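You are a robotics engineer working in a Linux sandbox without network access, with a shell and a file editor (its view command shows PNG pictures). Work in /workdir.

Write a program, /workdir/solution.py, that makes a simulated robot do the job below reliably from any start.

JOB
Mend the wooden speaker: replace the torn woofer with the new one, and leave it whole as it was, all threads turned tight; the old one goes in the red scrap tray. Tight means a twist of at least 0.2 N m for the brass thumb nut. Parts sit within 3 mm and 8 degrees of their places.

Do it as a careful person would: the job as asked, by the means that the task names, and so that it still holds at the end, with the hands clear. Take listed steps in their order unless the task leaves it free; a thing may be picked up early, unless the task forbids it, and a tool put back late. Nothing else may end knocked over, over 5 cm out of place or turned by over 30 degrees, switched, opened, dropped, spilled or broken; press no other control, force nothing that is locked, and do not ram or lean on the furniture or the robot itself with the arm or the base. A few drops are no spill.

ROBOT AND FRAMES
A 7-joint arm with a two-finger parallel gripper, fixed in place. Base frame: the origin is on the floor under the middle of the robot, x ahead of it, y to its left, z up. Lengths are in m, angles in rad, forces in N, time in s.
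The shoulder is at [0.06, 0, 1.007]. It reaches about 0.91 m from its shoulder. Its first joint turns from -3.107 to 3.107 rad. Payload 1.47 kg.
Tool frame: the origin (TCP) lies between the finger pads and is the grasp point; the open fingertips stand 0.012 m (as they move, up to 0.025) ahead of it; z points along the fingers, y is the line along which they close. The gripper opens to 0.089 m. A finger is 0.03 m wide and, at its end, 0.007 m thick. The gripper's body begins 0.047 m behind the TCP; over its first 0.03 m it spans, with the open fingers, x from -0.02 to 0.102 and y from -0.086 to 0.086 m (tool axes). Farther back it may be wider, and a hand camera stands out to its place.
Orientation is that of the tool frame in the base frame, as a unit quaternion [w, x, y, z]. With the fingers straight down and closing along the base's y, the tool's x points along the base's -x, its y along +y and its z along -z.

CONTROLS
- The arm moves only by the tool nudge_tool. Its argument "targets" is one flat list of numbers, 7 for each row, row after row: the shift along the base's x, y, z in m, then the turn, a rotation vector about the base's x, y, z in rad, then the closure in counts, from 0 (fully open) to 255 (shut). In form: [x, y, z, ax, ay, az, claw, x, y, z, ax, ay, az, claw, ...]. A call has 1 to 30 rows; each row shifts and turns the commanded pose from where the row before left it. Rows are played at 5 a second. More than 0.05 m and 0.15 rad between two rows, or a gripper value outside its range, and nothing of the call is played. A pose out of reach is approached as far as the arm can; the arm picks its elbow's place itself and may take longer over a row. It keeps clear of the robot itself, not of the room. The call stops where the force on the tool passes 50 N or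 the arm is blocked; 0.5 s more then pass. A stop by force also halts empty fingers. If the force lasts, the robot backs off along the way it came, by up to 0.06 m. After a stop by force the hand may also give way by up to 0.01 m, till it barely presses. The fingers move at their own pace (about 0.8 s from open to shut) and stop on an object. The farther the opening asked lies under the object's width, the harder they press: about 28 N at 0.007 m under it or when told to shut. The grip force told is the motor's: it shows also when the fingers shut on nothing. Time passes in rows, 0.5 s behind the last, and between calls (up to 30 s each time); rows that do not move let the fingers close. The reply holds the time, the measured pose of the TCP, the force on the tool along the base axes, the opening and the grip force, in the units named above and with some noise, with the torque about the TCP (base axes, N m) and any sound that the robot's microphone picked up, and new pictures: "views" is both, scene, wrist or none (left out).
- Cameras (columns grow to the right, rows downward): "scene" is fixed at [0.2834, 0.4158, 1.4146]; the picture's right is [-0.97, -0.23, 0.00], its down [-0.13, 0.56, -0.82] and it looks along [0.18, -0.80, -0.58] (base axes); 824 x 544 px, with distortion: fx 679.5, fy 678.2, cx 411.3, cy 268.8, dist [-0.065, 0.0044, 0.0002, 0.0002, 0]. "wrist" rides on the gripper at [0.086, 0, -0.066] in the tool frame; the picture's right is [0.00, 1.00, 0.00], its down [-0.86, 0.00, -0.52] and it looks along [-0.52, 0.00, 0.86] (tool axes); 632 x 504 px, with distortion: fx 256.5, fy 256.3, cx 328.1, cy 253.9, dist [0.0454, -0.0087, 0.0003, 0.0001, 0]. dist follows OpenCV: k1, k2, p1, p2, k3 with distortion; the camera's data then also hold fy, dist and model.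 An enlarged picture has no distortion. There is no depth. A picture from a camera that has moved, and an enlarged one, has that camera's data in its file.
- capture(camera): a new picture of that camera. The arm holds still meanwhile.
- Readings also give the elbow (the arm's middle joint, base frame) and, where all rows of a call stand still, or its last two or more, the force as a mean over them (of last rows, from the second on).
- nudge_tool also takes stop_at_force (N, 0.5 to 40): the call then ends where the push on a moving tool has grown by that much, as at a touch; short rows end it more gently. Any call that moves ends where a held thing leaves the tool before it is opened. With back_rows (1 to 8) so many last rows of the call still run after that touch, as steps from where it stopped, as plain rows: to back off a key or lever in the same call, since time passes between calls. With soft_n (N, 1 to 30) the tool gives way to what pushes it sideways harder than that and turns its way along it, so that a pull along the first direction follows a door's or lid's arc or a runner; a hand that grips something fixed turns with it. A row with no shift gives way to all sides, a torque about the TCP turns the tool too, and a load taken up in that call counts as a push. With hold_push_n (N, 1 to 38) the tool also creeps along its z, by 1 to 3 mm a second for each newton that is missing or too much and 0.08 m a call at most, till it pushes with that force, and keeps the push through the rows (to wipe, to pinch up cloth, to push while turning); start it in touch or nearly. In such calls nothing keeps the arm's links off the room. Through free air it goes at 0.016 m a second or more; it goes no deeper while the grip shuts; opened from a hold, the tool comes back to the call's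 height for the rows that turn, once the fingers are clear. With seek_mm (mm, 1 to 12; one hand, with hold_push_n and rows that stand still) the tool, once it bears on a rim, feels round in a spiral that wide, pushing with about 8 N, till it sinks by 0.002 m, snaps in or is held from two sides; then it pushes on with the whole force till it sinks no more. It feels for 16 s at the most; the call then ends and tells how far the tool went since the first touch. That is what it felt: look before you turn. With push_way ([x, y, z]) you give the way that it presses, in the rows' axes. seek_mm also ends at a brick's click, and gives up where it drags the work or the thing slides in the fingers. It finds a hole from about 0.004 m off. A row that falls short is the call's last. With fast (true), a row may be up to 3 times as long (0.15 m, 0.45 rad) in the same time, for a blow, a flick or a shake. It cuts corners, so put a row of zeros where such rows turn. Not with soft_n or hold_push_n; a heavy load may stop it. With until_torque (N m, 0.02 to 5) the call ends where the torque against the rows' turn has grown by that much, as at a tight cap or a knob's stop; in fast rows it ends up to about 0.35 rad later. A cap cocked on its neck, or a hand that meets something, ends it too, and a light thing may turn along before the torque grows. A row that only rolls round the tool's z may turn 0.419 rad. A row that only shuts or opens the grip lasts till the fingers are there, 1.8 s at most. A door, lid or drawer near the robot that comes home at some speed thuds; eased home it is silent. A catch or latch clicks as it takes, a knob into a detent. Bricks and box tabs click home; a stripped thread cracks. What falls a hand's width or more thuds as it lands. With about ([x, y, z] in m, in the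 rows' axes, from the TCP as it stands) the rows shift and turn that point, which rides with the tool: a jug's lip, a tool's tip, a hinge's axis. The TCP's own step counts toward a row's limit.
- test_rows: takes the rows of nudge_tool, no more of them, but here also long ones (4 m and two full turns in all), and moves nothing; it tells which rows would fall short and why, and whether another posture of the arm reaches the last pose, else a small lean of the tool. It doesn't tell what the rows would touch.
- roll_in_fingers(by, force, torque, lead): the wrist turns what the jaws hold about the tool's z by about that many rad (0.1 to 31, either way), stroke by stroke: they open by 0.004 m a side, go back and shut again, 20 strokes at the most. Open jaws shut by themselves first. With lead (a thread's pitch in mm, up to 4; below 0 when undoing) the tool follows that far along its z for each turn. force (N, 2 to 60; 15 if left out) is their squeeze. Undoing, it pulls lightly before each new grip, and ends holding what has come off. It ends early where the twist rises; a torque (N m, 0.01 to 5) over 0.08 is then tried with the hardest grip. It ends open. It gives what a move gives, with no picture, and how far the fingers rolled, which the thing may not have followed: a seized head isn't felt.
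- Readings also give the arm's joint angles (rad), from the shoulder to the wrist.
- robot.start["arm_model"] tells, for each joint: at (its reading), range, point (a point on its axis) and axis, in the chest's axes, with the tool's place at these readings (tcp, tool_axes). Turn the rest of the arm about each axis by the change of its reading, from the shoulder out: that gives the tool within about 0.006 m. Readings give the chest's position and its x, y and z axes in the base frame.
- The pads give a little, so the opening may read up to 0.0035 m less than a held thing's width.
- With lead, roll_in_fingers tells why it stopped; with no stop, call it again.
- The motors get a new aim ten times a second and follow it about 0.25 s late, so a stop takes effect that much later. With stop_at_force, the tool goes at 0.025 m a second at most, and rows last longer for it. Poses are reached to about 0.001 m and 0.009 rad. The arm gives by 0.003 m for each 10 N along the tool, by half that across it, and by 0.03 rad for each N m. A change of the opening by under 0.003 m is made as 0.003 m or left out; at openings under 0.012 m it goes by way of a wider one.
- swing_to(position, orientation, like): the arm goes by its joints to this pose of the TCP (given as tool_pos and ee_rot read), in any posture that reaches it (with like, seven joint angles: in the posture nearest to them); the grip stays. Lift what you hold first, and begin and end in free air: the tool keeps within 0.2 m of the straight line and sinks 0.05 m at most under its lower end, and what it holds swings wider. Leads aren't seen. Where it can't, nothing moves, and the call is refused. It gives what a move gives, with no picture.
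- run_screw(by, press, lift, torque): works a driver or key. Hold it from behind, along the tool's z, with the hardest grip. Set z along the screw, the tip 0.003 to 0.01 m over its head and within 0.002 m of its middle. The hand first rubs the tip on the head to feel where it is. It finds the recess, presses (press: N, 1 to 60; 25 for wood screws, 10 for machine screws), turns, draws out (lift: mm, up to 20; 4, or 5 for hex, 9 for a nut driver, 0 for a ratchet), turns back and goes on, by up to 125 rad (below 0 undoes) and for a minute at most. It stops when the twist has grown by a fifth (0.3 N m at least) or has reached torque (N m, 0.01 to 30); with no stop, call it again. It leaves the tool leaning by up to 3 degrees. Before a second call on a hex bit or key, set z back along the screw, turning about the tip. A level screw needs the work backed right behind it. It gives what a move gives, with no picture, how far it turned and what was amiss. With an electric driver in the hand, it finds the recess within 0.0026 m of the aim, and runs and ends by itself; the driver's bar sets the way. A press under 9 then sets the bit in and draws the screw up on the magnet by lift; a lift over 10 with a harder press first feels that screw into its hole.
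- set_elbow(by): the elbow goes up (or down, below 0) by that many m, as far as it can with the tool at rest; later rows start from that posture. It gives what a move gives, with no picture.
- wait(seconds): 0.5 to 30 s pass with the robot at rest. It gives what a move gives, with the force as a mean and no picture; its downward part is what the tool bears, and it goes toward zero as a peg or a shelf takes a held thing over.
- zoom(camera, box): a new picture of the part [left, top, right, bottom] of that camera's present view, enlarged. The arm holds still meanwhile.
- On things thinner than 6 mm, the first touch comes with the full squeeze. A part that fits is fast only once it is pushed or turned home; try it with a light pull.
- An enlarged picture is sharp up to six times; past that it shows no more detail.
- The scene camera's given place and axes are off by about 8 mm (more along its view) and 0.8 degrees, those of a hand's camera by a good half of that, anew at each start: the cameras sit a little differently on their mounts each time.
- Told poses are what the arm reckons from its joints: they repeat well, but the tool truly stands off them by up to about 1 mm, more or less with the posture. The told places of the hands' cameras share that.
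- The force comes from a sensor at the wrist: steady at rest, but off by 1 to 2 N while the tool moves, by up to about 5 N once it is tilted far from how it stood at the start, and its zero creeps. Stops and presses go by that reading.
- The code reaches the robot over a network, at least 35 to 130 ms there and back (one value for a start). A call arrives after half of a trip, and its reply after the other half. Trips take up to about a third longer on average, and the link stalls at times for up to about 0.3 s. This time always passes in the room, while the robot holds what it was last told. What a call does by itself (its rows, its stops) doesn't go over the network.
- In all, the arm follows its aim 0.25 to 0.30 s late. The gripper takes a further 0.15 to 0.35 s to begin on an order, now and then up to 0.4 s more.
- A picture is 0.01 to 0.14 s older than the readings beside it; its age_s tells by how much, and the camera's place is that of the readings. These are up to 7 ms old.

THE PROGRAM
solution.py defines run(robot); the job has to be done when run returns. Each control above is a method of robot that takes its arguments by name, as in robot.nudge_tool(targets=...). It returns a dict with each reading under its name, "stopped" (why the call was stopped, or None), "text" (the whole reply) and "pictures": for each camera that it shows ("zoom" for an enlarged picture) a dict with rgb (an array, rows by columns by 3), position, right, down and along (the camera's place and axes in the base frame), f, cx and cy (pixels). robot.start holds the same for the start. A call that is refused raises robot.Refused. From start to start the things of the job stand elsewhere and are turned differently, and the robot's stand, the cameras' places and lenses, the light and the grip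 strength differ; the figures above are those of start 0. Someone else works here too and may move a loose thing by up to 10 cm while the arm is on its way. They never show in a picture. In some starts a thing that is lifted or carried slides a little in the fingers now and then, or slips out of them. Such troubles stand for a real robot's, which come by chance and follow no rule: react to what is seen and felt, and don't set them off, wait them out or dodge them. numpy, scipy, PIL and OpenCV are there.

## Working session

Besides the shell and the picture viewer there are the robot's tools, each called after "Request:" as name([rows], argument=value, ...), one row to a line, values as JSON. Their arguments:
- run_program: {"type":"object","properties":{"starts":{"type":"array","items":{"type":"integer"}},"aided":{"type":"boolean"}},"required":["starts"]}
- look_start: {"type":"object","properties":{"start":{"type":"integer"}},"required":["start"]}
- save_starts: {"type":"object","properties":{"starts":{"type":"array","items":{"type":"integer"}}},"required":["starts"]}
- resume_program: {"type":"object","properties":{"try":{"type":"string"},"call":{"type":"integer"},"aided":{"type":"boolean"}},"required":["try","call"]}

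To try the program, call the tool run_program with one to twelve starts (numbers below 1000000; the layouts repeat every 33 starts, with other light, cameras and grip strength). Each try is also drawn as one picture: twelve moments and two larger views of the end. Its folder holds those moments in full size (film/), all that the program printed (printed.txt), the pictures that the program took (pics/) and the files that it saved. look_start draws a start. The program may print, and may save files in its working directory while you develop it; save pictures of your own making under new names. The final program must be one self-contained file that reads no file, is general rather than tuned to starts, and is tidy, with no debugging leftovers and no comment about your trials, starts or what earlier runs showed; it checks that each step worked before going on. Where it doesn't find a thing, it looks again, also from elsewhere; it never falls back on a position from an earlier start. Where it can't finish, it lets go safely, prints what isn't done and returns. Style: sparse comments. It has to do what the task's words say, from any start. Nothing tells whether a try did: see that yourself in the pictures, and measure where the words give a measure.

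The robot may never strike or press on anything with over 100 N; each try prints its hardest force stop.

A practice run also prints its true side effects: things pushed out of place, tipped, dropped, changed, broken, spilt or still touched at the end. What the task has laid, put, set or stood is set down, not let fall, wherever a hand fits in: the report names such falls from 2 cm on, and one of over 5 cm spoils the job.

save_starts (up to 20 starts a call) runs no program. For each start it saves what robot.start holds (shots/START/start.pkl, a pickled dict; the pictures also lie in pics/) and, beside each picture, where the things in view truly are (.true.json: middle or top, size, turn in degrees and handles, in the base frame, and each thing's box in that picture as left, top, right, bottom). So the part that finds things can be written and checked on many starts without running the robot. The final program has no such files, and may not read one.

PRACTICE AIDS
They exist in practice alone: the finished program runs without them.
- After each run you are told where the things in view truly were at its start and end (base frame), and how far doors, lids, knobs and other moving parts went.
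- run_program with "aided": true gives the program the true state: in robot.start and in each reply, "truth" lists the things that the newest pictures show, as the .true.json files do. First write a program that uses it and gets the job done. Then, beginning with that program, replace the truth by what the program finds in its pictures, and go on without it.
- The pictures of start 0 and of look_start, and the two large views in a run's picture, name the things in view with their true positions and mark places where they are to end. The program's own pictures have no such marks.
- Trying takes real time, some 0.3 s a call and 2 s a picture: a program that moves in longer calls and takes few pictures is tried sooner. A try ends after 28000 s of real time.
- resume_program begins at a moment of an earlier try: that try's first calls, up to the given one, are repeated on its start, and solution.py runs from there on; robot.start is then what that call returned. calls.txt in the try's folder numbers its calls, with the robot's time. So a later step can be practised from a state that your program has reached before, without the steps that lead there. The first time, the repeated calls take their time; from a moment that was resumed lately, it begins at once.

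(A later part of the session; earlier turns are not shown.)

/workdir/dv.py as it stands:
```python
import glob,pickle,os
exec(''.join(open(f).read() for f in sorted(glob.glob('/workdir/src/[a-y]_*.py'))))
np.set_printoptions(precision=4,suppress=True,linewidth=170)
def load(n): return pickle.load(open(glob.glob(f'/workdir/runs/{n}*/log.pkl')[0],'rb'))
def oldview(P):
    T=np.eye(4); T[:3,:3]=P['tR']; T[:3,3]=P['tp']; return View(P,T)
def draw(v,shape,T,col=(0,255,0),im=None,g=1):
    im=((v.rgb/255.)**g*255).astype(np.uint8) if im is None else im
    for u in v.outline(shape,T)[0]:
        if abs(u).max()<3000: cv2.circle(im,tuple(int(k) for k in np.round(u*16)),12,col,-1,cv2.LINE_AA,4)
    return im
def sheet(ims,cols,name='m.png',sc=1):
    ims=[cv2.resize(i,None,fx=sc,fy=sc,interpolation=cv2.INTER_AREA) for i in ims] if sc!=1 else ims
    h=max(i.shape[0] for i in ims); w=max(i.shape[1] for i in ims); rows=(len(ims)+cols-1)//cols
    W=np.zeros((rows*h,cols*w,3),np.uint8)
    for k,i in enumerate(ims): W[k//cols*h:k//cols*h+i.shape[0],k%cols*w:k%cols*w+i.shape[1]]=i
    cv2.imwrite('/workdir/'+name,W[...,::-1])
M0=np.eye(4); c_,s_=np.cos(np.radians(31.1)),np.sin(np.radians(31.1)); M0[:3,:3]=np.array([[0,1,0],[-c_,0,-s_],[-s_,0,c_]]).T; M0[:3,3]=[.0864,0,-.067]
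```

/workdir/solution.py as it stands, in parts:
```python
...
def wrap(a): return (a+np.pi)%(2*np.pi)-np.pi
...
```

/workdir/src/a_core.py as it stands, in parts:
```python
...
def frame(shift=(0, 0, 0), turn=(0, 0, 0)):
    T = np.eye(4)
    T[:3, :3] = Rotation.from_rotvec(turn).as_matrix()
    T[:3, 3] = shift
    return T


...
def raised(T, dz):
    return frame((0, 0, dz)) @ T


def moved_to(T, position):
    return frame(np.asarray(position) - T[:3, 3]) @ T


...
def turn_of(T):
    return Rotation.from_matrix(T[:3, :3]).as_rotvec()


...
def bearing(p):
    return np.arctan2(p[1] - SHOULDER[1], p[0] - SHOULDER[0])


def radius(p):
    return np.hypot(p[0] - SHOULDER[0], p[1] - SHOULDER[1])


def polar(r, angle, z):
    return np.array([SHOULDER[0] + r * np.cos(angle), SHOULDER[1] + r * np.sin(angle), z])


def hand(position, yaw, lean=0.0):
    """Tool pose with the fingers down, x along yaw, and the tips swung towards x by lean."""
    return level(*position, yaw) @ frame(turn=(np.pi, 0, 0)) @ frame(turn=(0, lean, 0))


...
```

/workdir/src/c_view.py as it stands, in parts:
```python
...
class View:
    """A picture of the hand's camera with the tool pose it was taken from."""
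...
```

```bash
cd /workdir && cat t7.py; cat t6.py | head -60; cat runs/011_start1/printed.txt | head -40; python - <<'E'
import pickle
s=pickle.load(open('shots/1/start.pkl','rb'))
print(s.keys()); print(s['text']); print({k:v for k,v in s['pictures']['wrist'].items() if k!='rgb'})
E
```

```text
from dv import *
from scipy.optimize import least_squares
L11=load('011'); L5=load('005'); L4=load('004'); L9=load('009'); L10=load('010')
base=[circle(.086,0,.084,.026,60)]
socks=[circle(a*.107,b*.072,.092,.0032,12) for a in(1,-1) for b in (1,-1)]
ring=[circle(-.036,0,.098,.0636,90),circle(-.036,0,.098,.0497,90)]
studs=[circle(-.036,b*.069,.113,.002,12) for b in (1,-1)]
S=[(oldview(P),join(*base,*socks,*studs,circle(-.036,0,.082,.0468,90))) for P in L11[7:19]]+[(oldview(P),join(*base,*socks,*ring)) for P in L5[7:14:2]+L9[:4]]+[(oldview(P),join(*base,*ring)) for P in L4[1:8:2]]
def pose(v): return lambda x: inv(v.tool@M0@frame(x[:3],x[3:6]))@level(*x[6:])
x=fit([(v,s,pose(v)) for v,s in S],[.005,-.003,-.006,0,0,0,.594,.079,.74,-.743],[.01]*3+[.02]*3+[.01,.01,.001,.1],[.003,.002,.001,.0006,.0006])
print(x*1000); mount=M0@frame(x[:3],x[3:6]); cab=level(*x[6:]); pickle.dump((mount,cab),open('cal1.pkl','wb'))
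def measure(views,shape,p0,Ts,spans=(.002,.001,.0006,.0006)):
    names=list(p0); x=np.array(list(p0.values()))
    for sp in spans:
        g=dict(zip(names,x)); F=[v.edges(shape(g),T(g),sp) for v,T in zip(views,Ts)]
        def res(x):
            g=dict(zip(names,x)); return np.concatenate([(((v.outline(shape(g),T(g))[0]-u)*n).sum(1)/sc)[ok] for v,T,(u,n,sc,ok) in zip(views,Ts,F)]+[(x-np.array(list(p0.values())))*.01])*1000
        r=least_squares(res,x,loss='cauchy',f_scale=sp*250,x_scale=.001); x=r.x
    print({k:round(float(v)*1000,2) for k,v in zip(names,x)},'med',np.median(abs(r.fun)).round(3)); return dict(zip(names,x))
def guard(g):
    S=[rod((-.105,y*g['d'],g['wz']),(.105,y*g['d'],g['wz']),24,g['wr']) for y in (-2.5,-1.5,-.5,.5,1.5,2.5)]
    for s in (1,-1):
        S+=[rod((-.1,s*g['fy'],g['fz']),(.1,s*g['fy'],g['fz']),24,g['fr']),rod((s*g['fx'],-.065,g['fz']),(s*g['fx'],.065,g['fz']),16,g['fr']),rod((0,s*.02,g['cz']),(0,s*.065,g['cz']),6,g['cr'])]
        S+=[rod((t*g['lx'],s*g['ly'],.016),(t*g['lx'],s*g['ly'],.032),4,g['lr']) for t in (1,-1)]
    return join(*S,circle(0,0,g['kz'],g['kr'],30),rod((0,0,.044),(0,0,.053),4,g['kR']))
V=[oldview(P) for P in L4[:8]+L5[:1]]
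Ts=[(lambda g,v=v: inv(v.tool@mount)@cab@level(0,0,.083)) for v in V]
g=measure(V,guard,dict(d=.0206,wz=.0375,wr=.0015,fy=.072,fx=.107,fz=.0375,fr=.0025,cz=.0375,cr=.0017,lx=.107,ly=.072,lr=.003,kz=.057,kr=.011,kR=.015),Ts)
ims=[draw(V[i],guard(g),Ts[i](g),g=.7) for i in (1,3,8)]
def ringm(g):
    return join(circle(0,0,.012,g['ro'],90),circle(0,0,.012,g['ri'],90),*[circle(0,s*.069,.012,g['hr'],16) for s in (1,-1)],*[line((t*g['ew'],s*.065,.012),(t*g['ew'],s*.079,.012),6) for s in (1,-1) for t in (1,-1)],*[line((-.011,s*g['el'],.012),(.011,s*g['el'],.012),8) for s in (1,-1)])
V=[oldview(P) for P in L11[2:4]]; Ts=[(lambda g,v=v: inv(v.tool@mount)@level(g['x'],g['y'],g['z'],g['a'])) for v in V]
g=measure(V,ringm,dict(x=.13,y=.521,z=.74,a=-.733,ro=.0636,ri=.0497,hr=.004,ew=.012,el=.0796),Ts,(.003,.002,.001,.0006)); ims+=[draw(V[1],ringm(g),Ts[1](g),g=.7)]
def woof(g):
    return join(circle(0,0,g['cz'],g['cr'],70),circle(0,0,.054,.056,80),*[circle(.078,s*.018,.054,r,16) for s in (1,-1) for r in (g['tr'],g['hr'])],line((g['tx'],-.025,.054),(g['tx'],.025,.054),12),*[line((.055,s*g['ty'],.054),(.087,s*g['ty'],.054),8) for s in(1,-1)],rod((0,0,.04),(0,0,.056),6,g['pr']),circle(0,0,g['bz'],.011,20))
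V=[oldview(P) for P in L11[20:26]]; Ts=[(lambda g,v=v: inv(v.tool@mount)@level(g['x'],g['y'],g['z'],g['a'])) for v in V]
g=measure(V,woof,dict(x=.871,y=.194,z=.74,a=-2.007,cz=.052,cr=.04,tr=.0073,hr=.0037,tx=.089,ty=.027,pr=.011,bz=.03),Ts,(.003,.002,.001,.0006)); ims+=[draw(V[i],woof(g),Ts[i](g),g=.7) for i in (1,5)]
sheet(ims,3)
src=open('t4.py').read().split('x=fit')[0]; exec(src)
np.set_printoptions(suppress=True,precision=4,linewidth=150)
c,s=np.cos(np.radians(31)),np.sin(np.radians(31))
Rn=np.array([[0,1,0],[-c,0,-s],[-s,0,c]]).T
D={}
for P in V:
    Rc=np.stack([P['right'],P['down'],P['along']],1)
    D.setdefault(round(np.degrees(np.arctan2(P['tR'][1,0],P['tR'][0,0]))),[]).append(Rot.from_matrix(P['tR'].T@Rc@Rn.T).as_rotvec())
for k,v in D.items(): print(k,np.mean(v,0),np.std(v,0))
for s in range(0,33,2):
    d=pickle.load(open(f'shots/{s}/start.pkl','rb')); P=d['pictures']['wrist']; am=d['arm_model']
    Rc=np.stack([P['right'],P['down'],P['along']],1); Rt=np.array(am['tool_axes']).T
    print(s,Rt.T@(P['position']-d['tool_pos'])*1000,Rot.from_matrix(Rt.T@Rc@Rn.T).as_rotvec(),(np.array(am['tcp'])+[0,0,1.007]-d['tool_pos'])*1000,P['cx'],P['cy'],P['dist'][:2],d['gripper_width'])
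    clamp ring [0.129, 0.52, 0.755] -43.0 1 [0.748, 0.762]
touch t 529.6 p [0.1307, 0.5199, 0.757] w 0.0889 ff 0.0 F [-0.7, -0.4, 0.7] T [0.02, -0.01, -0.03] stop stopped in row 10: the force on the tool changed by as much as was asked; the commanded pose now lies on the row's line, as far along as the tool got stopped in row 10: the force on the tool changed by as much as was asked; the commanded pose now lies on the row's line, as far along as the tool got
push t 530.9 p [0.1307, 0.5199, 0.757] w 0.0885 ff 0.1 F [-0.5, -0.9, 0.4] T [0.0, -0.02, -0.02] stop None mean force: [-0.59, -0.86, 0.46]
push t 532.2 p [0.1307, 0.5201, 0.7568] w 0.0893 ff 0.1 F [-0.3, -0.6, 2.3] T [0.02, 0.01, 0.01] stop None mean force: [-0.36, -0.81, 2.06]
push t 533.5 p [0.1307, 0.52, 0.7568] w 0.0893 ff 0.1 F [-0.3, -0.2, 2.5] T [0.04, 0.01, -0.01] stop None mean force: [-0.27, -0.2, 2.43]
push t 534.8 p [0.1307, 0.5201, 0.7565] w 0.0897 ff 0.3 F [-0.3, -1.2, 4.7] T [0.0, 0.02, -0.01] stop None mean force: [-0.29, -1.25, 4.67]
push t 536.2 p [0.1306, 0.52, 0.7563] w 0.0901 ff 1.7 F [0.6, -2.2, 6.7] T [-0.01, 0.04, 0.04] stop None mean force: [0.6, -2.15, 6.5]
push t 537.5 p [0.1306, 0.52, 0.7563] w 0.0901 ff 1.3 F [0.7, -2.3, 6.6] T [-0.01, 0.05, 0.02] stop None mean force: [0.71, -2.16, 6.69]
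push t 538.8 p [0.1308, 0.5203, 0.7561] w 0.0904 ff 3.1 F [0.0, -2.6, 8.7] T [-0.1, 0.11, 0.01] stop None mean force: [-0.08, -2.64, 8.67]
push t 540.1 p [0.1309, 0.5204, 0.7561] w 0.0904 ff 3.2 F [0.0, -2.5, 8.7] T [-0.1, 0.12, 0.0] stop None mean force: [-0.02, -2.53, 8.71]
rel t 543.2 p [0.129, 0.5194, 0.7621] w 0.0699 ff 1.1 F [-0.1, -1.5, 1.9] T [-0.02, 0.07, 0.01] stop stopped in row 1: the held thing left the tool; the commanded pose is now the measured one mean force: [-0.29, -2.59, 9.07] | stopped in row 1: the held thing left the tool; the commanded pose is now the measured one
    clamp ring [0.13, 0.521, 0.746] -42.0 0 [0.74, 0.752]
lift t 564.8 p [0.5683, 0.1032, 0.9427] w 0.022 ff 27.5 F [-0.1, -0.5, -3.7] T [0.07, 0.01, -0.01] stop None 
tray t 572.3 p [0.5576, 0.3771, 0.8147] w 0.022 ff 28.1 F [0.2, -0.1, -2.1] T [0.12, -0.05, -0.02] stop stopped in row 8: the force on the tool changed by as much as was asked; the commanded pose now lies on the row's line, as far along as the tool got stopped in row 8: the force on the tool changed by as much as was asked; the commanded pose now lies on the row's line, as far along as the tool got
    torn woofer [0.569, 0.366, 0.778] -45.0 0 [0.744, 0.813]
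look t 631.7 p [0.7154, 0.1565, 0.9196] w 0.0889 ff 0.0 F [-0.3, -0.5, 0.2] T [0.01, 0.01, 0.0] stop None 
look t 635.3 p [0.6821, 0.2308, 0.9201] w 0.0889 ff 0.1 F [-0.3, -0.3, -0.1] T [0.01, -0.02, 0.01] stop None 
look t 639.6 p [0.7191, 0.0759, 0.9205] w 0.0889 ff 0.1 F [-0.3, -0.1, 0.0] T [-0.03, -0.01, -0.05] stop None 
dict_keys(['stopped', 'text', 't', 'tool_pos', 'ee_rot', 'ft_force', 'torque', 'gripper_width', 'finger_force', 'joint angles', 'elbow', 'chest position', 'chest axes', 'pictures', 'arm_model'])
t: 0.0
tool_pos: [0.4423, 0.1357, 1.0309]
ee_rot: [0.0, 0.0, 1.0, 0.0]
ft_force: [0.0, 0.0, 0.0]
torque: [0.0, 0.0, 0.0]
gripper_width: 0.0889
finger_force: 0.1
joint angles: [1.464, -0.464, -0.935, 2.1, -0.379, 1.347, -2.47]
elbow: [0.0911, -0.1069, 1.2831]
chest position: [0.0001, -0.0001, 1.0069]
chest axes: [[1.0, 0.0002, 0.0], [-0.0002, 1.0, 0.0], [0.0, 0.0, 1.0]]
{'position': array([0.3577, 0.1364, 1.0978]), 'right': array([1.2e-03, 1.0e+00, 5.0e-04]), 'down': array([ 0.8553, -0.0013,  0.5182]), 'along': array([ 5.182e-01, -1.000e-04, -8.553e-01]), 'f': 256.5, 'cx': 328.1, 'cy': 253.9, 'fy': 256.3, 'dist': array([ 0.0454, -0.0087,  0.0003,  0.0001,  0.    ]), 'model': 'radial', 'age_s': 0.084}
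```

```bash
cd /workdir && cat > src/d_arm.py <<'E'


# ---------------------------------------------------------------- the arm

FULL_OPENING = 0.089
REACH = 0.642
ROLL_LIMIT = 2.7


def stretch(T):
    """How far the arm has to stretch from the shoulder for this tool pose."""
    wrist = T[:3, 3] - 0.247 * T[:3, 2] - SHOULDER
    along = wrist @ T[:3, 2]
    return np.hypot(along, np.sqrt(max(wrist @ wrist - along ** 2, 0)) - 0.076)


def within_reach(T):
    while stretch(T) > REACH + 0.003 and radius(T[:3, 3]) > 0.3:
        T = moved_to(T, polar(radius(T[:3, 3]) - 0.002, bearing(T[:3, 3]), T[2, 3]))
    return T


def heading(T):
    return np.arctan2(T[0, 1], -T[1, 1])


def roll_of(T):
    """About the angle of the arm's last joint."""
    return wrap(bearing(T[:3, 3]) - heading(T))


def straight(A, B, step=0.04):
    shift, turn = B[:3, 3] - A[:3, 3], turn_of(B @ inv(A))
    n = int(max(1, np.ceil(np.linalg.norm(shift) / step), np.ceil(np.linalg.norm(turn) / 0.13)))
    return [moved_to(frame(turn=turn * k / n) @ A, A[:3, 3] + shift * k / n) for k in range(1, n + 1)]


def arc(A, B):
    """Poses from A to B round the shoulder, with the last joint kept in its range."""
    a, b = (np.array([radius(T[:3, 3]), bearing(T[:3, 3]), T[2, 3], roll_of(T),
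                      *turn_of(inv(hand(T[:3, 3], heading(T))) @ T)]) for T in (A, B))
    d = b - a
    length = np.linalg.norm([d[0], d[1] * max(a[0], b[0]), d[2]])
    turn = abs(d[1] - d[3]) + np.linalg.norm(d[4:])
    n = int(max(1, np.ceil(length / 0.038), np.ceil(turn / 0.125)))
    steps = [a + d * k / n for k in range(1, n + 1)]
    return [within_reach(hand(polar(*s[:3]), s[1] - s[3]) @ frame(turn=s[4:])) for s in steps]


class Arm:
    def __init__(self, robot):
        self.robot = robot
        self.claw = 0.0
        self.read(robot.start)

    def read(self, reply):
        w, x, y, z = reply["ee_rot"]
        self.tool = frame(reply["tool_pos"], Rotation.from_quat([x, y, z, w]).as_rotvec())
        self.force = np.array(reply["ft_force"])
        self.torque = np.array(reply["torque"])
        self.opening = reply["gripper_width"]
        self.joints = np.array(reply["joint angles"])
        self.stopped = reply["stopped"] or ""
        self.text = reply["text"]
        return not self.stopped

    @property
    def height(self):
        return self.tool[2, 3]

    def play(self, rows, **options):
        """Plays rows of shift and turn; False if the arm was stopped."""
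        for first in range(0, len(rows), 30):
            targets = [float(v) for row in rows[first:first + 30] for v in (*row, self.claw)]
            if not self.read(self.robot.nudge_tool(targets=targets, **options)):
                return False
        return True

    def follow(self, poses, step=0.045, **options):
        rows, last = [], self.tool
        for pose in poses:
            for T in straight(last, pose, step):
                rows.append([*(T[:3, 3] - last[:3, 3]), *turn_of(T @ inv(last))])
                last = T
        return self.play(rows, **options)

    def move(self, T, step=0.04, **options):
        return self.follow([T], step, **options)

    def rise(self, dz, step=0.02, **options):
        return self.move(within_reach(raised(self.tool, dz)), step, **options)

    def settle(self, T):
        for _ in range(4):
            if (np.linalg.norm(T[:3, 3] - self.tool[:3, 3]) < 0.2 * MM
                    and np.linalg.norm(turn_of(T @ inv(self.tool))) < 0.003):
                break
            if not self.move(T, 0.015):
                return False
        return True

    def travel(self, T, cruise):
        """Up to the cruising height, across, and down to T."""
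        up, over = (within_reach(raised(P, max(0, cruise - P[2, 3]))) for P in (self.tool, T))
        return self.follow([up, up, *arc(up, over), over, within_reach(T)])

    def swing(self, T):
        x, y, z, w = Rotation.from_matrix(T[:3, :3]).as_quat()
        like = [bearing(T[:3, 3]), 0.0, 0.0, 1.6, 0.0, 1.2, roll_of(T)]
        try:
            return self.read(self.robot.swing_to(position=T[:3, 3].tolist(), orientation=[w, x, y, z],
                                                 like=[float(q) for q in like]))
        except self.robot.Refused:
            return False

    def grip(self, opening):
        self.claw = float(np.clip(255 * (1 - opening / FULL_OPENING), 0, 255))
        return self.play([np.zeros(6)])

    def rest(self, seconds=0.5):
        return self.read(self.robot.wait(seconds=seconds))

    def look(self, box=None):
        if box is None:
            reply = self.robot.capture(camera="wrist")
        else:
            reply = self.robot.zoom(camera="wrist", box=[int(round(v)) for v in box])
        return View(next(iter(reply["pictures"].values())), self.tool)
E
cat > x_survey.py <<'E'

import pickle,time
def run(robot):
    t0=time.time()
    arm=Arm(robot); L=[]
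    S=robot.start['pictures']['scene']
    p=np.array(S['position'])+np.array(S['along'])*(TABLE-S['position'][2])/S['along'][2]
    az0=bearing(p); print('az0',az0,p)
    azs=[a for a in az0+np.array([-1.2,-.6,0,.6,1.2]) if abs(a)<2.2]
    here=bearing(arm.tool[:3,3])
    if abs(here-azs[0])>abs(here-azs[-1]): azs=azs[::-1]
    print(arm.swing(hand(polar(.47,here,1.08),here,.72)),arm.joints)
    for a in azs:
        ok=arm.travel(hand(polar(.47,a,1.08),a,.72),1.08)
        r=robot.capture(camera='wrist'); P=dict(r['pictures']['wrist']); P['tool']=arm.tool; L.append(P)
        print(ok,arm.joints,arm.tool[:3,3],arm.force)
    pickle.dump(dict(start=robot.start,views=L),open('survey.pkl','wb'))
    print('wall',time.time()-t0,t0%10000)
E
cat src/[a-y]_*.py x_survey.py > solution.py
```

```text
(no output)
```

Request:
run_program(starts=[0,1,2,3,4,5,6,7,8,9,10,11], aided=true)

```text
start 0: the program ran to its end; ended at 17 s after 11 calls; force stops 0; side effects: none; picture: runs/012_start0/film.png
truly, at the start (base frame, m): speaker cabinet middle [0.344, -0.394, 0.796], turned -88.0 degrees; woofer middle [0.614, -0.434, 0.774], turned -86.0 degrees; clamp ring middle [0.343, -0.358, 0.832], turned -88.0 degrees; brass thumb nut middle [0.274, -0.36, 0.845], turned -88.0 degrees; brass thumb nut middle [0.412, -0.356, 0.845], turned -88.0 degrees; red terminal cap middle [0.327, -0.437, 0.836], turned -88.0 degrees; black terminal cap middle [0.363, -0.436, 0.836], turned -88.0 degrees; wire guard middle [0.344, -0.394, 0.852], turned -88.0 degrees; torn woofer middle [0.344, -0.375, 0.806], turned -88.0 degrees; scrap tray top [0.56, -0.145, 0.744], turned -90.0 degrees
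truly, at the end (base frame, m): speaker cabinet middle [0.344, -0.394, 0.796], turned -88.0 degrees; clamp ring middle [0.343, -0.358, 0.832], turned -88.0 degrees; brass thumb nut middle [0.274, -0.36, 0.845], turned -88.0 degrees; brass thumb nut middle [0.412, -0.356, 0.845], turned -88.0 degrees; wire guard middle [0.344, -0.394, 0.852], turned -88.0 degrees; torn woofer middle [0.344, -0.375, 0.806], turned -88.0 degrees; scrap tray top [0.56, -0.145, 0.744], turned -90.0 degrees; blue channel board middle [0.55, 0.213, 0.756], turned -90.0 degrees; green channel board middle [0.55, 0.277, 0.756], turned -90.0 degrees; needle meter middle [0.655, 0.22, 0.751], turned -90.0 degrees; yellow fader cap middle [0.645, 0.281, 0.746], turned -90.0 degrees
az0 -0.8659373694205093 [ 0.49886471 -0.51592981  0.74      ]
True [-0.689 -0.658 -0.714  2.44  -0.85   0.618  0.616]
True [-0.876 -0.949 -0.915  2.4   -1.21   0.913  0.817] [-0.1645 -0.4135  1.0802] [ 0.1 -0.1 -0.4]
True [-0.426 -0.805 -0.852  2.412 -1.056  0.775  0.742] [ 0.1095 -0.467   1.0798] [-0.4 -0.1 -0.3]
True [ 2.000e-03 -6.890e-01 -7.570e-01  2.433e+00 -8.900e-01  6.410e-01
  6.390e-01] [ 0.3649 -0.3583  1.0806] [-0.5 -0.2 -0.4]
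True [ 0.422 -0.607 -0.623  2.457 -0.737  0.552  0.532] [ 0.5134 -0.1229  1.0793] [ 0.  -0.1 -0.1]
True [ 0.864 -0.564 -0.499  2.478 -0.557  0.487  0.407] [0.5033 0.1536 1.0804] [0.3 0.  0. ]
wall 16.335310459136963 5499.834637641907

start 1: the program ran to its end; ended at 20 s after 11 calls; force stops 0; side effects: none; picture: runs/012_start1/film.png
truly, at the start (base frame, m): speaker cabinet middle [0.594, 0.079, 0.796], turned -43.0 degrees; woofer middle [0.864, 0.179, 0.774], turned -115.0 degrees; clamp ring middle [0.568, 0.104, 0.832], turned -43.0 degrees; brass thumb nut middle [0.521, 0.053, 0.845], turned -43.0 degrees; brass thumb nut middle [0.615, 0.154, 0.845], turned -43.0 degrees; red terminal cap middle [0.613, 0.037, 0.836], turned -43.0 degrees; black terminal cap middle [0.637, 0.064, 0.836], turned -43.0 degrees; wire guard middle [0.594, 0.079, 0.852], turned -43.0 degrees; torn woofer middle [0.58, 0.092, 0.806], turned -43.0 degrees; scrap tray top [0.569, 0.364, 0.744], turned -45.0 degrees; red scrap tray middle [0.569, 0.364, 0.755], turned -45.0 degrees
truly, at the end (base frame, m): speaker cabinet middle [0.594, 0.079, 0.796], turned -43.0 degrees; woofer middle [0.864, 0.179, 0.774], turned -115.0 degrees; clamp ring middle [0.568, 0.104, 0.832], turned -43.0 degrees; brass thumb nut middle [0.521, 0.053, 0.845], turned -43.0 degrees; brass thumb nut middle [0.615, 0.154, 0.845], turned -43.0 degrees; red terminal cap middle [0.613, 0.037, 0.836], turned -43.0 degrees; black terminal cap middle [0.637, 0.064, 0.836], turned -43.0 degrees; wire guard middle [0.594, 0.079, 0.852], turned -43.0 degrees; torn woofer middle [0.58, 0.092, 0.806], turned -43.0 degrees; scrap tray top [0.569, 0.364, 0.744], turned -45.0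 degrees
az0 0.5803390128207561 [0.59147061 0.34846035 0.74      ]
True [-0.449 -0.649  0.703  2.445  0.824  0.597 -0.593]
True [-1.112 -0.552  0.461  2.48   0.531  0.483 -0.389] [ 0.4412 -0.2732  1.08  ] [ 0.2 -0.1 -0.1]
True [-0.688 -0.597  0.609  2.454  0.7    0.546 -0.51 ] [ 0.5305 -0.009   1.0802] [ 0.  -0.1  0. ]
True [-0.267 -0.686  0.745  2.442  0.887  0.627 -0.627] [0.4527 0.2574 1.0802] [ 0.2 -0.1 -0.1]
True [ 0.26  -0.723  0.791  2.426  0.939  0.679 -0.672] [0.2386 0.4349 1.0805] [ 0.2 -0.1 -0.1]
True [ 0.897 -0.7    0.764  2.433  0.909  0.658 -0.648] [-0.0375  0.459   1.0792] [ 0.  -0.1  0.1]
wall 18.92378854751587 5426.402220010757

start 2: the program ran to its end; ended at 18 s after 11 calls; force stops 0; side effects: none; picture: runs/012_start2/film.png
truly, at the start (base frame, m): speaker cabinet middle [0.663, 0.144, 0.796], turned -45.0 degrees; woofer middle [0.843, 0.012, 0.774], turned 23.0 degrees; clamp ring middle [0.637, 0.169, 0.832], turned -45.0 degrees; brass thumb nut middle [0.588, 0.12, 0.845], turned -45.0 degrees; brass thumb nut middle [0.685, 0.218, 0.845], turned -45.0 degrees; red terminal cap middle [0.68, 0.101, 0.836], turned -45.0 degrees; black terminal cap middle [0.705, 0.127, 0.836], turned -45.0 degrees; wire guard middle [0.663, 0.144, 0.852], turned -45.0 degrees; torn woofer middle [0.649, 0.157, 0.806], turned -45.0 degrees
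truly, at the end (base frame, m): speaker cabinet middle [0.663, 0.144, 0.796], turned -45.0 degrees; woofer middle [0.843, 0.012, 0.774], turned 23.0 degrees; clamp ring middle [0.637, 0.169, 0.832], turned -45.0 degrees; brass thumb nut middle [0.588, 0.12, 0.845], turned -45.0 degrees; brass thumb nut middle [0.685, 0.218, 0.845], turned -45.0 degrees; red terminal cap middle [0.68, 0.101, 0.836], turned -45.0 degrees; black terminal cap middle [0.705, 0.127, 0.836], turned -45.0 degrees; wire guard middle [0.663, 0.144, 0.852], turned -45.0 degrees; torn woofer middle [0.649, 0.157, 0.806], turned -45.0 degrees; scrap tray top [0.498, 0.364, 0.744], turned -45.0 degrees; blue channel board middle [0.238, 0.61, 0.756], turned -45.0 degrees; green channel board middle [0.193, 0.656, 0.756], turned -45.0 degrees
az0 0.3823623073866342 [0.46594181 0.16325132 0.74      ]
True [ 0.213 -0.634 -0.677  2.447 -0.782  0.583  0.559]
True [ 0.012 -0.67  -0.73   2.44  -0.871  0.621  0.63 ] [ 0.3811 -0.3432  1.0801] [-0.2  0.2 -0.1]
True [ 0.443 -0.597 -0.604  2.459 -0.702  0.538  0.513] [ 0.5192 -0.1008  1.0803] [-0.1  0.1 -0.3]
True [ 0.859 -0.546 -0.45   2.478 -0.506  0.478  0.361] [0.4957 0.175  1.0803] [-0.1  0.2 -0.1]
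True [ 1.299 -0.515 -0.304  2.489 -0.346  0.447  0.257] [0.3214 0.3908 1.0801] [ 0.1 -0.1 -0.1]
True [ 1.717 -0.501 -0.131  2.505 -0.15   0.415  0.113] [0.0542 0.4694 1.0799] [ 0.2  0.  -0.1]
wall 21.514171600341797 5467.85987496376

start 3: the program ran to its end; ended at 20 s after 11 calls; force stops 0; side effects: none; picture: runs/012_start3/film.png
truly, at the start (base frame, m): speaker cabinet middle [0.589, 0.055, 0.796], turned -41.0 degrees; woofer middle [0.839, 0.168, 0.774], turned 29.0 degrees; clamp ring middle [0.562, 0.079, 0.832], turned -41.0 degrees; brass thumb nut middle [0.517, 0.027, 0.845], turned -41.0 degrees; brass thumb nut middle [0.607, 0.131, 0.845], turned -41.0 degrees; red terminal cap middle [0.609, 0.014, 0.836], turned -41.0 degrees; black terminal cap middle [0.633, 0.041, 0.836], turned -41.0 degrees; wire guard middle [0.589, 0.055, 0.852], turned -41.0 degrees; torn woofer middle [0.574, 0.068, 0.806], turned -41.0 degrees; scrap tray top [0.64, 0.294, 0.744], turned -45.0 degrees; blue channel board middle [0.38, 0.54, 0.756], turned -45.0 degrees; red scrap tray middle [0.64, 0.294, 0.755], turned -45.0 degrees
truly, at the end (base frame, m): speaker cabinet middle [0.589, 0.055, 0.796], turned -41.0 degrees; woofer middle [0.839, 0.168, 0.774], turned 29.0 degrees; clamp ring middle [0.562, 0.079, 0.832], turned -41.0 degrees; brass thumb nut middle [0.517, 0.027, 0.845], turned -41.0 degrees; brass thumb nut middle [0.607, 0.131, 0.845], turned -41.0 degrees; red terminal cap middle [0.609, 0.014, 0.836], turned -41.0 degrees; black terminal cap middle [0.633, 0.041, 0.836], turned -41.0 degrees; wire guard middle [0.589, 0.055, 0.852], turned -41.0 degrees; torn woofer middle [0.574, 0.068, 0.806], turned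 -41.0 degrees; scrap tray top [0.64, 0.294, 0.744], turned -45.0 degrees
az0 0.4955756362968975 [0.61521986 0.30013603 0.74      ]
True [-0.077 -0.66   0.714  2.447  0.843  0.6   -0.6  ]
True [ 0.822 -0.693  0.759  2.431  0.895  0.649 -0.644] [0.0013 0.4665 1.0803] [-0.3  1.2 -0.2]
True [ 0.415 -0.606  0.618  2.459  0.719  0.548 -0.529] [0.2754 0.4173 1.08  ] [-1.1  1.2 -0.3]
True [-0.003 -0.55   0.468  2.477  0.546  0.485 -0.4  ] [0.4732 0.2239 1.0802] [-1.5  0.9 -0.1]
True [-0.443 -0.52   0.325  2.489  0.353  0.447 -0.257] [ 0.5269 -0.0493  1.0803] [-1.2  0.3  0. ]
True [-0.873 -0.503  0.164  2.498  0.185  0.424 -0.136] [ 0.4182 -0.304   1.0805] [-0.7 -0.4 -0.2]
wall 21.040592908859253 5475.708694219589

start 4: the program ran to its end; ended at 19 s after 11 calls; force stops 0; side effects: none; picture: runs/012_start4/film.png
truly, at the start (base frame, m): speaker cabinet middle [0.442, 0.134, 0.796], turned -45.0 degrees; woofer middle [0.696, 0.072, 0.774], turned 120.0 degrees; clamp ring middle [0.417, 0.16, 0.832], turned -45.0 degrees; brass thumb nut middle [0.368, 0.111, 0.845], turned -45.0 degrees; brass thumb nut middle [0.466, 0.208, 0.845], turned -45.0 degrees; red terminal cap middle [0.459, 0.091, 0.836], turned -45.0 degrees; black terminal cap middle [0.485, 0.117, 0.836], turned -45.0 degrees; wire guard middle [0.442, 0.134, 0.852], turned -45.0 degrees; torn woofer middle [0.429, 0.148, 0.806], turned -45.0 degrees; scrap tray top [0.499, 0.364, 0.744], turned -45.0 degrees
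truly, at the end (base frame, m): speaker cabinet middle [0.442, 0.134, 0.796], turned -45.0 degrees; woofer middle [0.696, 0.072, 0.774], turned 120.0 degrees; clamp ring middle [0.417, 0.16, 0.832], turned -45.0 degrees; brass thumb nut middle [0.368, 0.111, 0.845], turned -45.0 degrees; brass thumb nut middle [0.466, 0.208, 0.845], turned -45.0 degrees; red terminal cap middle [0.459, 0.091, 0.836], turned -45.0 degrees; black terminal cap middle [0.485, 0.117, 0.836], turned -45.0 degrees; wire guard middle [0.442, 0.134, 0.852], turned -45.0 degrees; torn woofer middle [0.429, 0.148, 0.806], turned -45.0 degrees; scrap tray top [0.499, 0.364, 0.744], turned -45.0 degrees; blue channel board middle [0.238, 0.61, 0.756], turned -45.0 degrees; green channel board middle [0.193, 0.655, 0.756], turned -45.0 degrees; needle meter middle [0.308, 0.689, 0.751], turned -45.0 degrees; yellow fader cap middle [0.257, 0.725, 0.746], turned -45.0 degrees
az0 0.16392232475439134 [0.5781354  0.08570297 0.74      ]
True [ 0.284 -0.641 -0.682  2.449 -0.805  0.585  0.583]
True [-0.098 -0.731 -0.803  2.423 -0.949  0.689  0.668] [ 0.2996 -0.4047  1.0802] [0.2 0.4 0.3]
True [ 0.302 -0.627 -0.663  2.45  -0.777  0.571  0.564] [ 0.4865 -0.1982  1.0802] [0.  0.4 0.3]
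True [ 0.74  -0.574 -0.536  2.471 -0.62   0.508  0.454] [0.5232 0.0764 1.0799] [0.  0.5 0.1]
True [ 1.155 -0.531 -0.372  2.487 -0.429  0.459  0.314] [0.3986 0.3246 1.0803] [-0.2  0.2 -0.3]
True [ 1.616 -0.508 -0.244  2.494 -0.264  0.433  0.192] [0.1568 0.4601 1.0807] [-0.3  0.2 -0.3]
wall 20.099589109420776 5471.699337244034

start 5: the program ran to its end; ended at 20 s after 11 calls; force stops 0; side effects: none; picture: runs/012_start5/film.png
truly, at the start (base frame, m): speaker cabinet middle [0.573, 0.089, 0.796], turned -39.0 degrees; woofer middle [0.875, 0.101, 0.774], turned -156.0 degrees; clamp ring middle [0.545, 0.112, 0.832], turned -39.0 degrees; brass thumb nut middle [0.502, 0.058, 0.845], turned -39.0 degrees; brass thumb nut middle [0.588, 0.166, 0.845], turned -39.0 degrees; red terminal cap middle [0.594, 0.049, 0.836], turned -39.0 degrees; black terminal cap middle [0.617, 0.077, 0.836], turned -39.0 degrees; wire guard middle [0.573, 0.089, 0.852], turned -39.0 degrees; torn woofer middle [0.558, 0.101, 0.806], turned -39.0 degrees; scrap tray top [0.64, 0.294, 0.744], turned -45.0 degrees
truly, at the end (base frame, m): speaker cabinet middle [0.573, 0.089, 0.796], turned -39.0 degrees; woofer middle [0.875, 0.101, 0.774], turned -156.0 degrees; clamp ring middle [0.545, 0.112, 0.832], turned -39.0 degrees; brass thumb nut middle [0.502, 0.058, 0.845], turned -39.0 degrees; brass thumb nut middle [0.588, 0.166, 0.845], turned -39.0 degrees; red terminal cap middle [0.594, 0.049, 0.836], turned -39.0 degrees; black terminal cap middle [0.617, 0.077, 0.836], turned -39.0 degrees; wire guard middle [0.573, 0.089, 0.852], turned -39.0 degrees; torn woofer middle [0.558, 0.101, 0.806], turned -39.0 degrees; scrap tray top [0.64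, 0.294, 0.744], turned -45.0 degrees
az0 0.6177381464439836 [0.56340125 0.35766652 0.74      ]
True [-1.018 -0.653  0.703  2.445  0.822  0.597 -0.592]
True [-1.25  -0.597  0.609  2.457  0.703  0.543 -0.508] [ 0.4528 -0.2585  1.0801] [-1.1 -0.5  0.5]
True [-0.845 -0.695  0.754  2.438  0.892  0.641 -0.637] [0.5292 0.0089 1.0804] [-1.8  0.   1.1]
True [-0.412 -0.799  0.85   2.417  1.052  0.759 -0.737] [0.4433 0.2717 1.0797] [-1.7  0.4  1.6]
True [ 0.305 -0.712  0.782  2.428  0.944  0.675 -0.679] [0.2228 0.4413 1.0798] [-1.2  0.6  1.6]
True [ 0.89  -0.728  0.794  2.426  0.948  0.684 -0.67 ] [-0.0553  0.4554  1.0803] [-0.3  0.7  1. ]
wall 18.77730417251587 5513.819088459015

start 6: the program ran to its end; ended at 20 s after 11 calls; force stops 0; side effects: none; picture: runs/012_start6/film.png
truly, at the start (base frame, m): speaker cabinet middle [0.536, 0.113, 0.796], turned -56.0 degrees; woofer middle [0.787, -0.051, 0.774], turned 107.0 degrees; clamp ring middle [0.516, 0.143, 0.832], turned -56.0 degrees; brass thumb nut middle [0.459, 0.104, 0.845], turned -56.0 degrees; brass thumb nut middle [0.573, 0.181, 0.845], turned -56.0 degrees; red terminal cap middle [0.545, 0.068, 0.836], turned -56.0 degrees; black terminal cap middle [0.574, 0.088, 0.836], turned -56.0 degrees; wire guard middle [0.536, 0.113, 0.852], turned -56.0 degrees; torn woofer middle [0.525, 0.129, 0.806], turned -56.0 degrees; scrap tray top [0.675, 0.274, 0.744], turned -60.0 degrees
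truly, at the end (base frame, m): speaker cabinet middle [0.536, 0.113, 0.796], turned -56.0 degrees; woofer middle [0.787, -0.051, 0.774], turned 107.0 degrees; clamp ring middle [0.516, 0.143, 0.832], turned -56.0 degrees; brass thumb nut middle [0.459, 0.104, 0.845], turned -56.0 degrees; brass thumb nut middle [0.573, 0.181, 0.845], turned -56.0 degrees; red terminal cap middle [0.545, 0.068, 0.836], turned -56.0 degrees; black terminal cap middle [0.574, 0.088, 0.836], turned -56.0 degrees; wire guard middle [0.536, 0.113, 0.852], turned -56.0 degrees; torn woofer middle [0.525, 0.129, 0.806], turned -56.0 degrees; scrap tray top [0.675, 0.274, 0.744], turned -60.0 degrees
az0 0.45257014177605487 [0.58498105 0.25526094 0.74      ]
True [ 0.733 -0.642 -0.689  2.445 -0.806  0.592  0.579]
True [ 0.232 -0.764 -0.822  2.423 -1.004  0.723  0.714] [ 0.4043 -0.3192  1.0801] [-0.1 -0.3  0.4]
True [ 0.661 -0.66  -0.717  2.442 -0.838  0.607  0.597] [ 0.5247 -0.0695  1.0798] [ 0.1 -0.6  0.5]
True [ 1.073 -0.583 -0.572  2.463 -0.661  0.525  0.485] [0.483  0.2057 1.0803] [ 0.1 -0.6  0.8]
True [ 1.499 -0.541 -0.422  2.484 -0.485  0.468  0.353] [0.2923 0.4082 1.0802] [ 0.  -0.5  0.3]
True [ 1.934 -0.511 -0.272  2.492 -0.302  0.438  0.223] [0.0221 0.4684 1.0801] [ 0.   0.1 -0.2]
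wall 18.43884038925171 5515.551953077316

start 7: the program ran to its end; ended at 21 s after 11 calls; force stops 0; side effects: none; picture: runs/012_start7/film.png
truly, at the start (base frame, m): speaker cabinet middle [0.606, 0.048, 0.796], turned -44.0 degrees; woofer middle [0.831, 0.188, 0.774], turned 43.0 degrees; clamp ring middle [0.581, 0.073, 0.832], turned -44.0 degrees; brass thumb nut middle [0.532, 0.024, 0.845], turned -44.0 degrees; brass thumb nut middle [0.629, 0.122, 0.845], turned -44.0 degrees; red terminal cap middle [0.624, 0.006, 0.836], turned -44.0 degrees; black terminal cap middle [0.649, 0.031, 0.836], turned -44.0 degrees; wire guard middle [0.606, 0.048, 0.852], turned -44.0 degrees; torn woofer middle [0.592, 0.061, 0.806], turned -44.0 degrees; scrap tray top [0.64, 0.293, 0.744], turned -45.0 degrees
truly, at the end (base frame, m): speaker cabinet middle [0.606, 0.048, 0.796], turned -44.0 degrees; woofer middle [0.831, 0.188, 0.774], turned 43.0 degrees; clamp ring middle [0.581, 0.073, 0.832], turned -44.0 degrees; brass thumb nut middle [0.532, 0.024, 0.845], turned -44.0 degrees; brass thumb nut middle [0.629, 0.122, 0.845], turned -44.0 degrees; red terminal cap middle [0.624, 0.006, 0.836], turned -44.0 degrees; black terminal cap middle [0.649, 0.031, 0.836], turned -44.0 degrees; wire guard middle [0.606, 0.048, 0.852], turned -44.0 degrees; torn woofer middle [0.592, 0.061, 0.806], turned -44.0 degrees; scrap tray top [0.64, 0.293, 0.744], turned -45.0 degrees
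az0 0.8317006882697939 [0.47994868 0.46075673 0.74      ]
True [-0.155 -0.648  0.7    2.442  0.824  0.604 -0.595]
True [-0.862 -0.553  0.466  2.482  0.534  0.476 -0.389] [ 0.4981 -0.1694  1.0801] [-0.3  0.1 -0.4]
True [-0.435 -0.602  0.613  2.461  0.702  0.536 -0.513] [0.5173 0.1081 1.0802] [ 0.   0.  -0.4]
True [-0.019 -0.682  0.745  2.436  0.88   0.632 -0.625] [0.3766 0.3477 1.0802] [-0.2  0.1 -0.6]
True [ 0.469 -0.754  0.812  2.428  0.993  0.707 -0.702] [0.1253 0.4649 1.08  ] [ 0.   0.4 -0.5]
True [ 2.25  -0.504 -0.211  2.492 -0.234  0.435  0.176] [-0.149   0.4208  1.0804] [ 0.1  0.  -0.4]
wall 19.437991619110107 5426.049192905426

start 8: the program ran to its end; ended at 18 s after 11 calls; force stops 0; side effects: none; picture: runs/012_start8/film.png
truly, at the start (base frame, m): speaker cabinet middle [0.674, 0.044, 0.796], turned -42.0 degrees; woofer middle [0.918, 0.083, 0.774], turned 162.0 degrees; clamp ring middle [0.647, 0.067, 0.832], turned -42.0 degrees; brass thumb nut middle [0.602, 0.016, 0.845], turned -42.0 degrees; brass thumb nut middle [0.693, 0.119, 0.845], turned -42.0 degrees; red terminal cap middle [0.694, 0.002, 0.836], turned -42.0 degrees; black terminal cap middle [0.718, 0.029, 0.836], turned -42.0 degrees; wire guard middle [0.674, 0.044, 0.852], turned -42.0 degrees; torn woofer middle [0.66, 0.056, 0.806], turned -42.0 degrees; scrap tray top [0.64, 0.364, 0.744], turned -45.0 degrees; blue channel board middle [0.38, 0.61, 0.756], turned -45.0 degrees; green channel board middle [0.334, 0.656, 0.756], turned -45.0 degrees; red scrap tray middle [0.64, 0.364, 0.755], turned -45.0 degrees; needle meter middle [0.449, 0.69, 0.751], turned -45.0 degrees
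truly, at the end (base frame, m): speaker cabinet middle [0.674, 0.044, 0.796], turned -42.0 degrees; woofer middle [0.918, 0.083, 0.774], turned 162.0 degrees; clamp ring middle [0.647, 0.067, 0.832], turned -42.0 degrees; brass thumb nut middle [0.602, 0.016, 0.845], turned -42.0 degrees; brass thumb nut middle [0.693, 0.119, 0.845], turned -42.0 degrees; red terminal cap middle [0.694, 0.002, 0.836], turned -42.0 degrees; black terminal cap middle [0.718, 0.029, 0.836], turned -42.0 degrees; wire guard middle [0.674, 0.044, 0.852], turned -42.0 degrees; torn woofer middle [0.66, 0.056, 0.806], turned -42.0 degrees; scrap tray top [0.64, 0.364, 0.744], turned -45.0 degrees
az0 0.43050924264242724 [0.69373054 0.29103284 0.74      ]
True [ 0.12  -0.656  0.71   2.443  0.838  0.606 -0.604]
True [ 0.784 -0.682  0.745  2.44   0.883  0.628 -0.63 ] [0.0314 0.4692 1.0803] [-0.2 -0.1  0.2]
True [ 0.361 -0.599  0.609  2.457  0.707  0.543 -0.518] [0.3022 0.4034 1.0807] [-0.3 -0.1  0.5]
True [-0.066 -0.548  0.468  2.478  0.525  0.48  -0.382] [0.4875 0.1954 1.079 ] [-0.3  0.1  0.1]
True [-0.499 -0.518  0.316  2.487  0.351  0.45  -0.255] [ 0.5231 -0.079   1.0802] [-0.3  0.2  0. ]
True [-0.932 -0.503  0.157  2.505  0.185  0.415 -0.14 ] [ 0.397  -0.327   1.0798] [-0.1  0.2  0.2]
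wall 17.702775716781616 5427.286004781723

start 9: the program ran to its end; ended at 18 s after 11 calls; force stops 0; side effects: none; picture: runs/012_start9/film.png
truly, at the start (base frame, m): speaker cabinet middle [0.617, 0.042, 0.796], turned -44.0 degrees; woofer middle [0.861, 0.12, 0.774], turned 58.0 degrees; clamp ring middle [0.591, 0.068, 0.832], turned -44.0 degrees; brass thumb nut middle [0.543, 0.018, 0.845], turned -44.0 degrees; brass thumb nut middle [0.639, 0.117, 0.845], turned -44.0 degrees; red terminal cap middle [0.634, 0.0, 0.836], turned -44.0 degrees; black terminal cap middle [0.659, 0.026, 0.836], turned -44.0 degrees; wire guard middle [0.617, 0.042, 0.852], turned -44.0 degrees; torn woofer middle [0.603, 0.056, 0.806], turned -44.0 degrees; scrap tray top [0.64, 0.294, 0.744], turned -45.0 degrees; blue channel board middle [0.38, 0.54, 0.756], turned -45.0 degrees; green channel board middle [0.334, 0.585, 0.756], turned -45.0 degrees; needle meter middle [0.449, 0.619, 0.751], turned -45.0 degrees
truly, at the end (base frame, m): speaker cabinet middle [0.617, 0.042, 0.796], turned -44.0 degrees; woofer middle [0.861, 0.12, 0.774], turned 58.0 degrees; clamp ring middle [0.591, 0.068, 0.832], turned -44.0 degrees; brass thumb nut middle [0.543, 0.018, 0.845], turned -44.0 degrees; brass thumb nut middle [0.639, 0.117, 0.845], turned -44.0 degrees; red terminal cap middle [0.634, 0.0, 0.836], turned -44.0 degrees; black terminal cap middle [0.659, 0.026, 0.836], turned -44.0 degrees; wire guard middle [0.617, 0.042, 0.852], turned -44.0 degrees; torn woofer middle [0.603, 0.056, 0.806], turned -44.0 degrees; scrap tray top [0.64, 0.294, 0.744], turned -45.0 degrees
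az0 0.4597503214606635 [0.60813943 0.27140458 0.74      ]
True [ 0.234 -0.66   0.712  2.447  0.836  0.602 -0.599]
True [ 0.784 -0.696  0.761  2.433  0.908  0.651 -0.651] [0.0179 0.4681 1.0808] [-0.3 -0.1 -0.2]
True [ 0.368 -0.607  0.63   2.456  0.723  0.55  -0.52 ] [0.2904 0.4099 1.0795] [-0.9 -0.8 -0.7]
True [-0.047 -0.552  0.476  2.475  0.553  0.485 -0.407] [0.4811 0.2091 1.0803] [-1.1 -0.4 -0.5]
True [-0.487 -0.522  0.332  2.491  0.368  0.445 -0.269] [ 0.5252 -0.0661  1.0802] [-1.1 -0.7 -0.1]
True [-0.923 -0.504  0.178  2.501  0.206  0.422 -0.15 ] [ 0.4066 -0.3168  1.08  ] [-0.4 -0.3 -0.3]
wall 18.086039066314697 5496.888784170151

start 10: the program ran to its end; ended at 19 s after 11 calls; force stops 0; side effects: none; picture: runs/012_start10/film.png
truly, at the start (base frame, m): speaker cabinet middle [0.584, 0.2, 0.796], turned -51.0 degrees; woofer middle [0.792, 0.057, 0.774], turned 173.0 degrees; clamp ring middle [0.562, 0.228, 0.832], turned -51.0 degrees; brass thumb nut middle [0.508, 0.185, 0.845], turned -51.0 degrees; brass thumb nut middle [0.616, 0.271, 0.845], turned -51.0 degrees; red terminal cap middle [0.597, 0.156, 0.836], turned -51.0 degrees; black terminal cap middle [0.625, 0.178, 0.836], turned -51.0 degrees; wire guard middle [0.584, 0.2, 0.852], turned -51.0 degrees; torn woofer middle [0.572, 0.215, 0.806], turned -51.0 degrees; scrap tray top [0.604, 0.47, 0.744], turned -45.0 degrees
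truly, at the end (base frame, m): speaker cabinet middle [0.584, 0.2, 0.796], turned -51.0 degrees; woofer middle [0.792, 0.057, 0.774], turned 173.0 degrees; clamp ring middle [0.562, 0.228, 0.832], turned -51.0 degrees; brass thumb nut middle [0.616, 0.271, 0.845], turned -51.0 degrees; red terminal cap middle [0.597, 0.156, 0.836], turned -51.0 degrees; black terminal cap middle [0.625, 0.178, 0.836], turned -51.0 degrees; wire guard middle [0.584, 0.2, 0.852], turned -51.0 degrees; torn woofer middle [0.572, 0.215, 0.806], turned -51.0 degrees; scrap tray top [0.604, 0.47, 0.744], turned -45.0 degrees
az0 0.15610406346112707 [0.821739   0.11988595 0.74      ]
True [ 0.508 -0.651 -0.705  2.443 -0.822  0.6    0.588]
True [-0.044 -0.782 -0.838  2.421 -1.028  0.735  0.724] [ 0.2955 -0.4066  1.0798] [-0.1  0.   0.3]
True [ 0.38  -0.661 -0.721  2.436 -0.859  0.625  0.621] [ 0.4854 -0.201   1.0801] [-0.1 -0.1  0.2]
True [ 0.819 -0.604 -0.609  2.464 -0.7    0.534  0.506] [0.5236 0.0726 1.0802] [0.3 0.  0. ]
True [ 1.248 -0.546 -0.463  2.473 -0.52   0.489  0.384] [0.4021 0.3223 1.0801] [ 0.3 -0.3  0. ]
True [ 1.663 -0.518 -0.298  2.496 -0.332  0.433  0.234] [0.16   0.4591 1.0806] [-0.1  0.   0.1]
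wall 20.021856546401978 5474.610479593277

start 11: the program ran to its end; ended at 20 s after 11 calls; force stops 0; side effects: none; picture: runs/012_start11/film.png
truly, at the start (base frame, m): speaker cabinet middle [0.607, 0.118, 0.796], turned -50.0 degrees; woofer middle [0.792, 0.292, 0.774], turned 172.0 degrees; clamp ring middle [0.584, 0.146, 0.832], turned -50.0 degrees; brass thumb nut middle [0.532, 0.101, 0.845], turned -50.0 degrees; brass thumb nut middle [0.637, 0.19, 0.845], turned -50.0 degrees; red terminal cap middle [0.621, 0.075, 0.836], turned -50.0 degrees; black terminal cap middle [0.648, 0.098, 0.836], turned -50.0 degrees; wire guard middle [0.607, 0.118, 0.852], turned -50.0 degrees; torn woofer middle [0.595, 0.133, 0.806], turned -50.0 degrees; scrap tray top [0.569, 0.435, 0.744], turned -45.0 degrees
truly, at the end (base frame, m): speaker cabinet middle [0.607, 0.118, 0.796], turned -50.0 degrees; woofer middle [0.792, 0.292, 0.774], turned 172.0 degrees; clamp ring middle [0.584, 0.146, 0.832], turned -50.0 degrees; brass thumb nut middle [0.532, 0.101, 0.845], turned -50.0 degrees; brass thumb nut middle [0.637, 0.19, 0.845], turned -50.0 degrees; red terminal cap middle [0.621, 0.075, 0.836], turned -50.0 degrees; black terminal cap middle [0.648, 0.098, 0.836], turned -50.0 degrees; wire guard middle [0.607, 0.118, 0.852], turned -50.0 degrees; torn woofer middle [0.595, 0.133, 0.806], turned -50.0 degrees; scrap tray top [0.569, 0.435, 0.744], turned -45.0 degrees
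az0 0.8121720200998898 [0.44830009 0.40966993 0.74      ]
True [ 0.326 -0.649  0.7    2.445  0.815  0.595 -0.581]
True [ 2.173 -0.503 -0.157  2.503 -0.171  0.419  0.124] [-0.1409  0.4243  1.0798] [0.4 0.4 0.1]
True [ 1.737 -0.517 -0.314  2.489 -0.342  0.445  0.243] [0.1347 0.4644 1.0803] [0.2 0.2 0. ]
True [ 1.281 -0.545 -0.443  2.477 -0.508  0.48   0.374] [0.3835 0.3408 1.0803] [ 0.1  0.  -0.1]
True [ 0.862 -0.595 -0.597  2.461 -0.686  0.532  0.497] [0.5192 0.0994 1.0803] [0.1 0.2 0.3]
True [ 0.45  -0.675 -0.737  2.44  -0.876  0.627  0.63 ] [ 0.4948 -0.1781  1.0801] [-0.5  0.2  0. ]
wall 17.75326180458069 5425.321450471878
```

```bash
cd /workdir; ls runs; tail -qn1 runs/*/printed.txt | tail -12
```

```text
003_start1
004_start1
005_start1
006_start1
007_start1
008_start1
009_start1
010_start1
011_start1
012_start0
012_start1
012_start10
012_start11
012_start2
012_start3
012_start4
012_start5
012_start6
012_start7
012_start8
012_start9
wall 16.335310459136963 5499.834637641907
wall 18.92378854751587 5426.402220010757
wall 20.021856546401978 5474.610479593277
wall 17.75326180458069 5425.321450471878
wall 21.514171600341797 5467.85987496376
wall 21.040592908859253 5475.708694219589
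wall 20.099589109420776 5471.699337244034
wall 18.77730417251587 5513.819088459015
wall 18.43884038925171 5515.551953077316
wall 19.437991619110107 5426.049192905426
wall 17.702775716781616 5427.286004781723
wall 18.086039066314697 5496.888784170151
```

```bash
cd /workdir
cat > t9.py <<'E'
from dv import *
ims=[]
for s in (0,8,10):
    D=pickle.load(open(f'runs/012_start{s}/survey.pkl','rb'))
    ims+=[P['rgb'] for P in D['views']]
sheet(ims,5,sc=.6)
E
python t9.py
```

```text
(no output)
```

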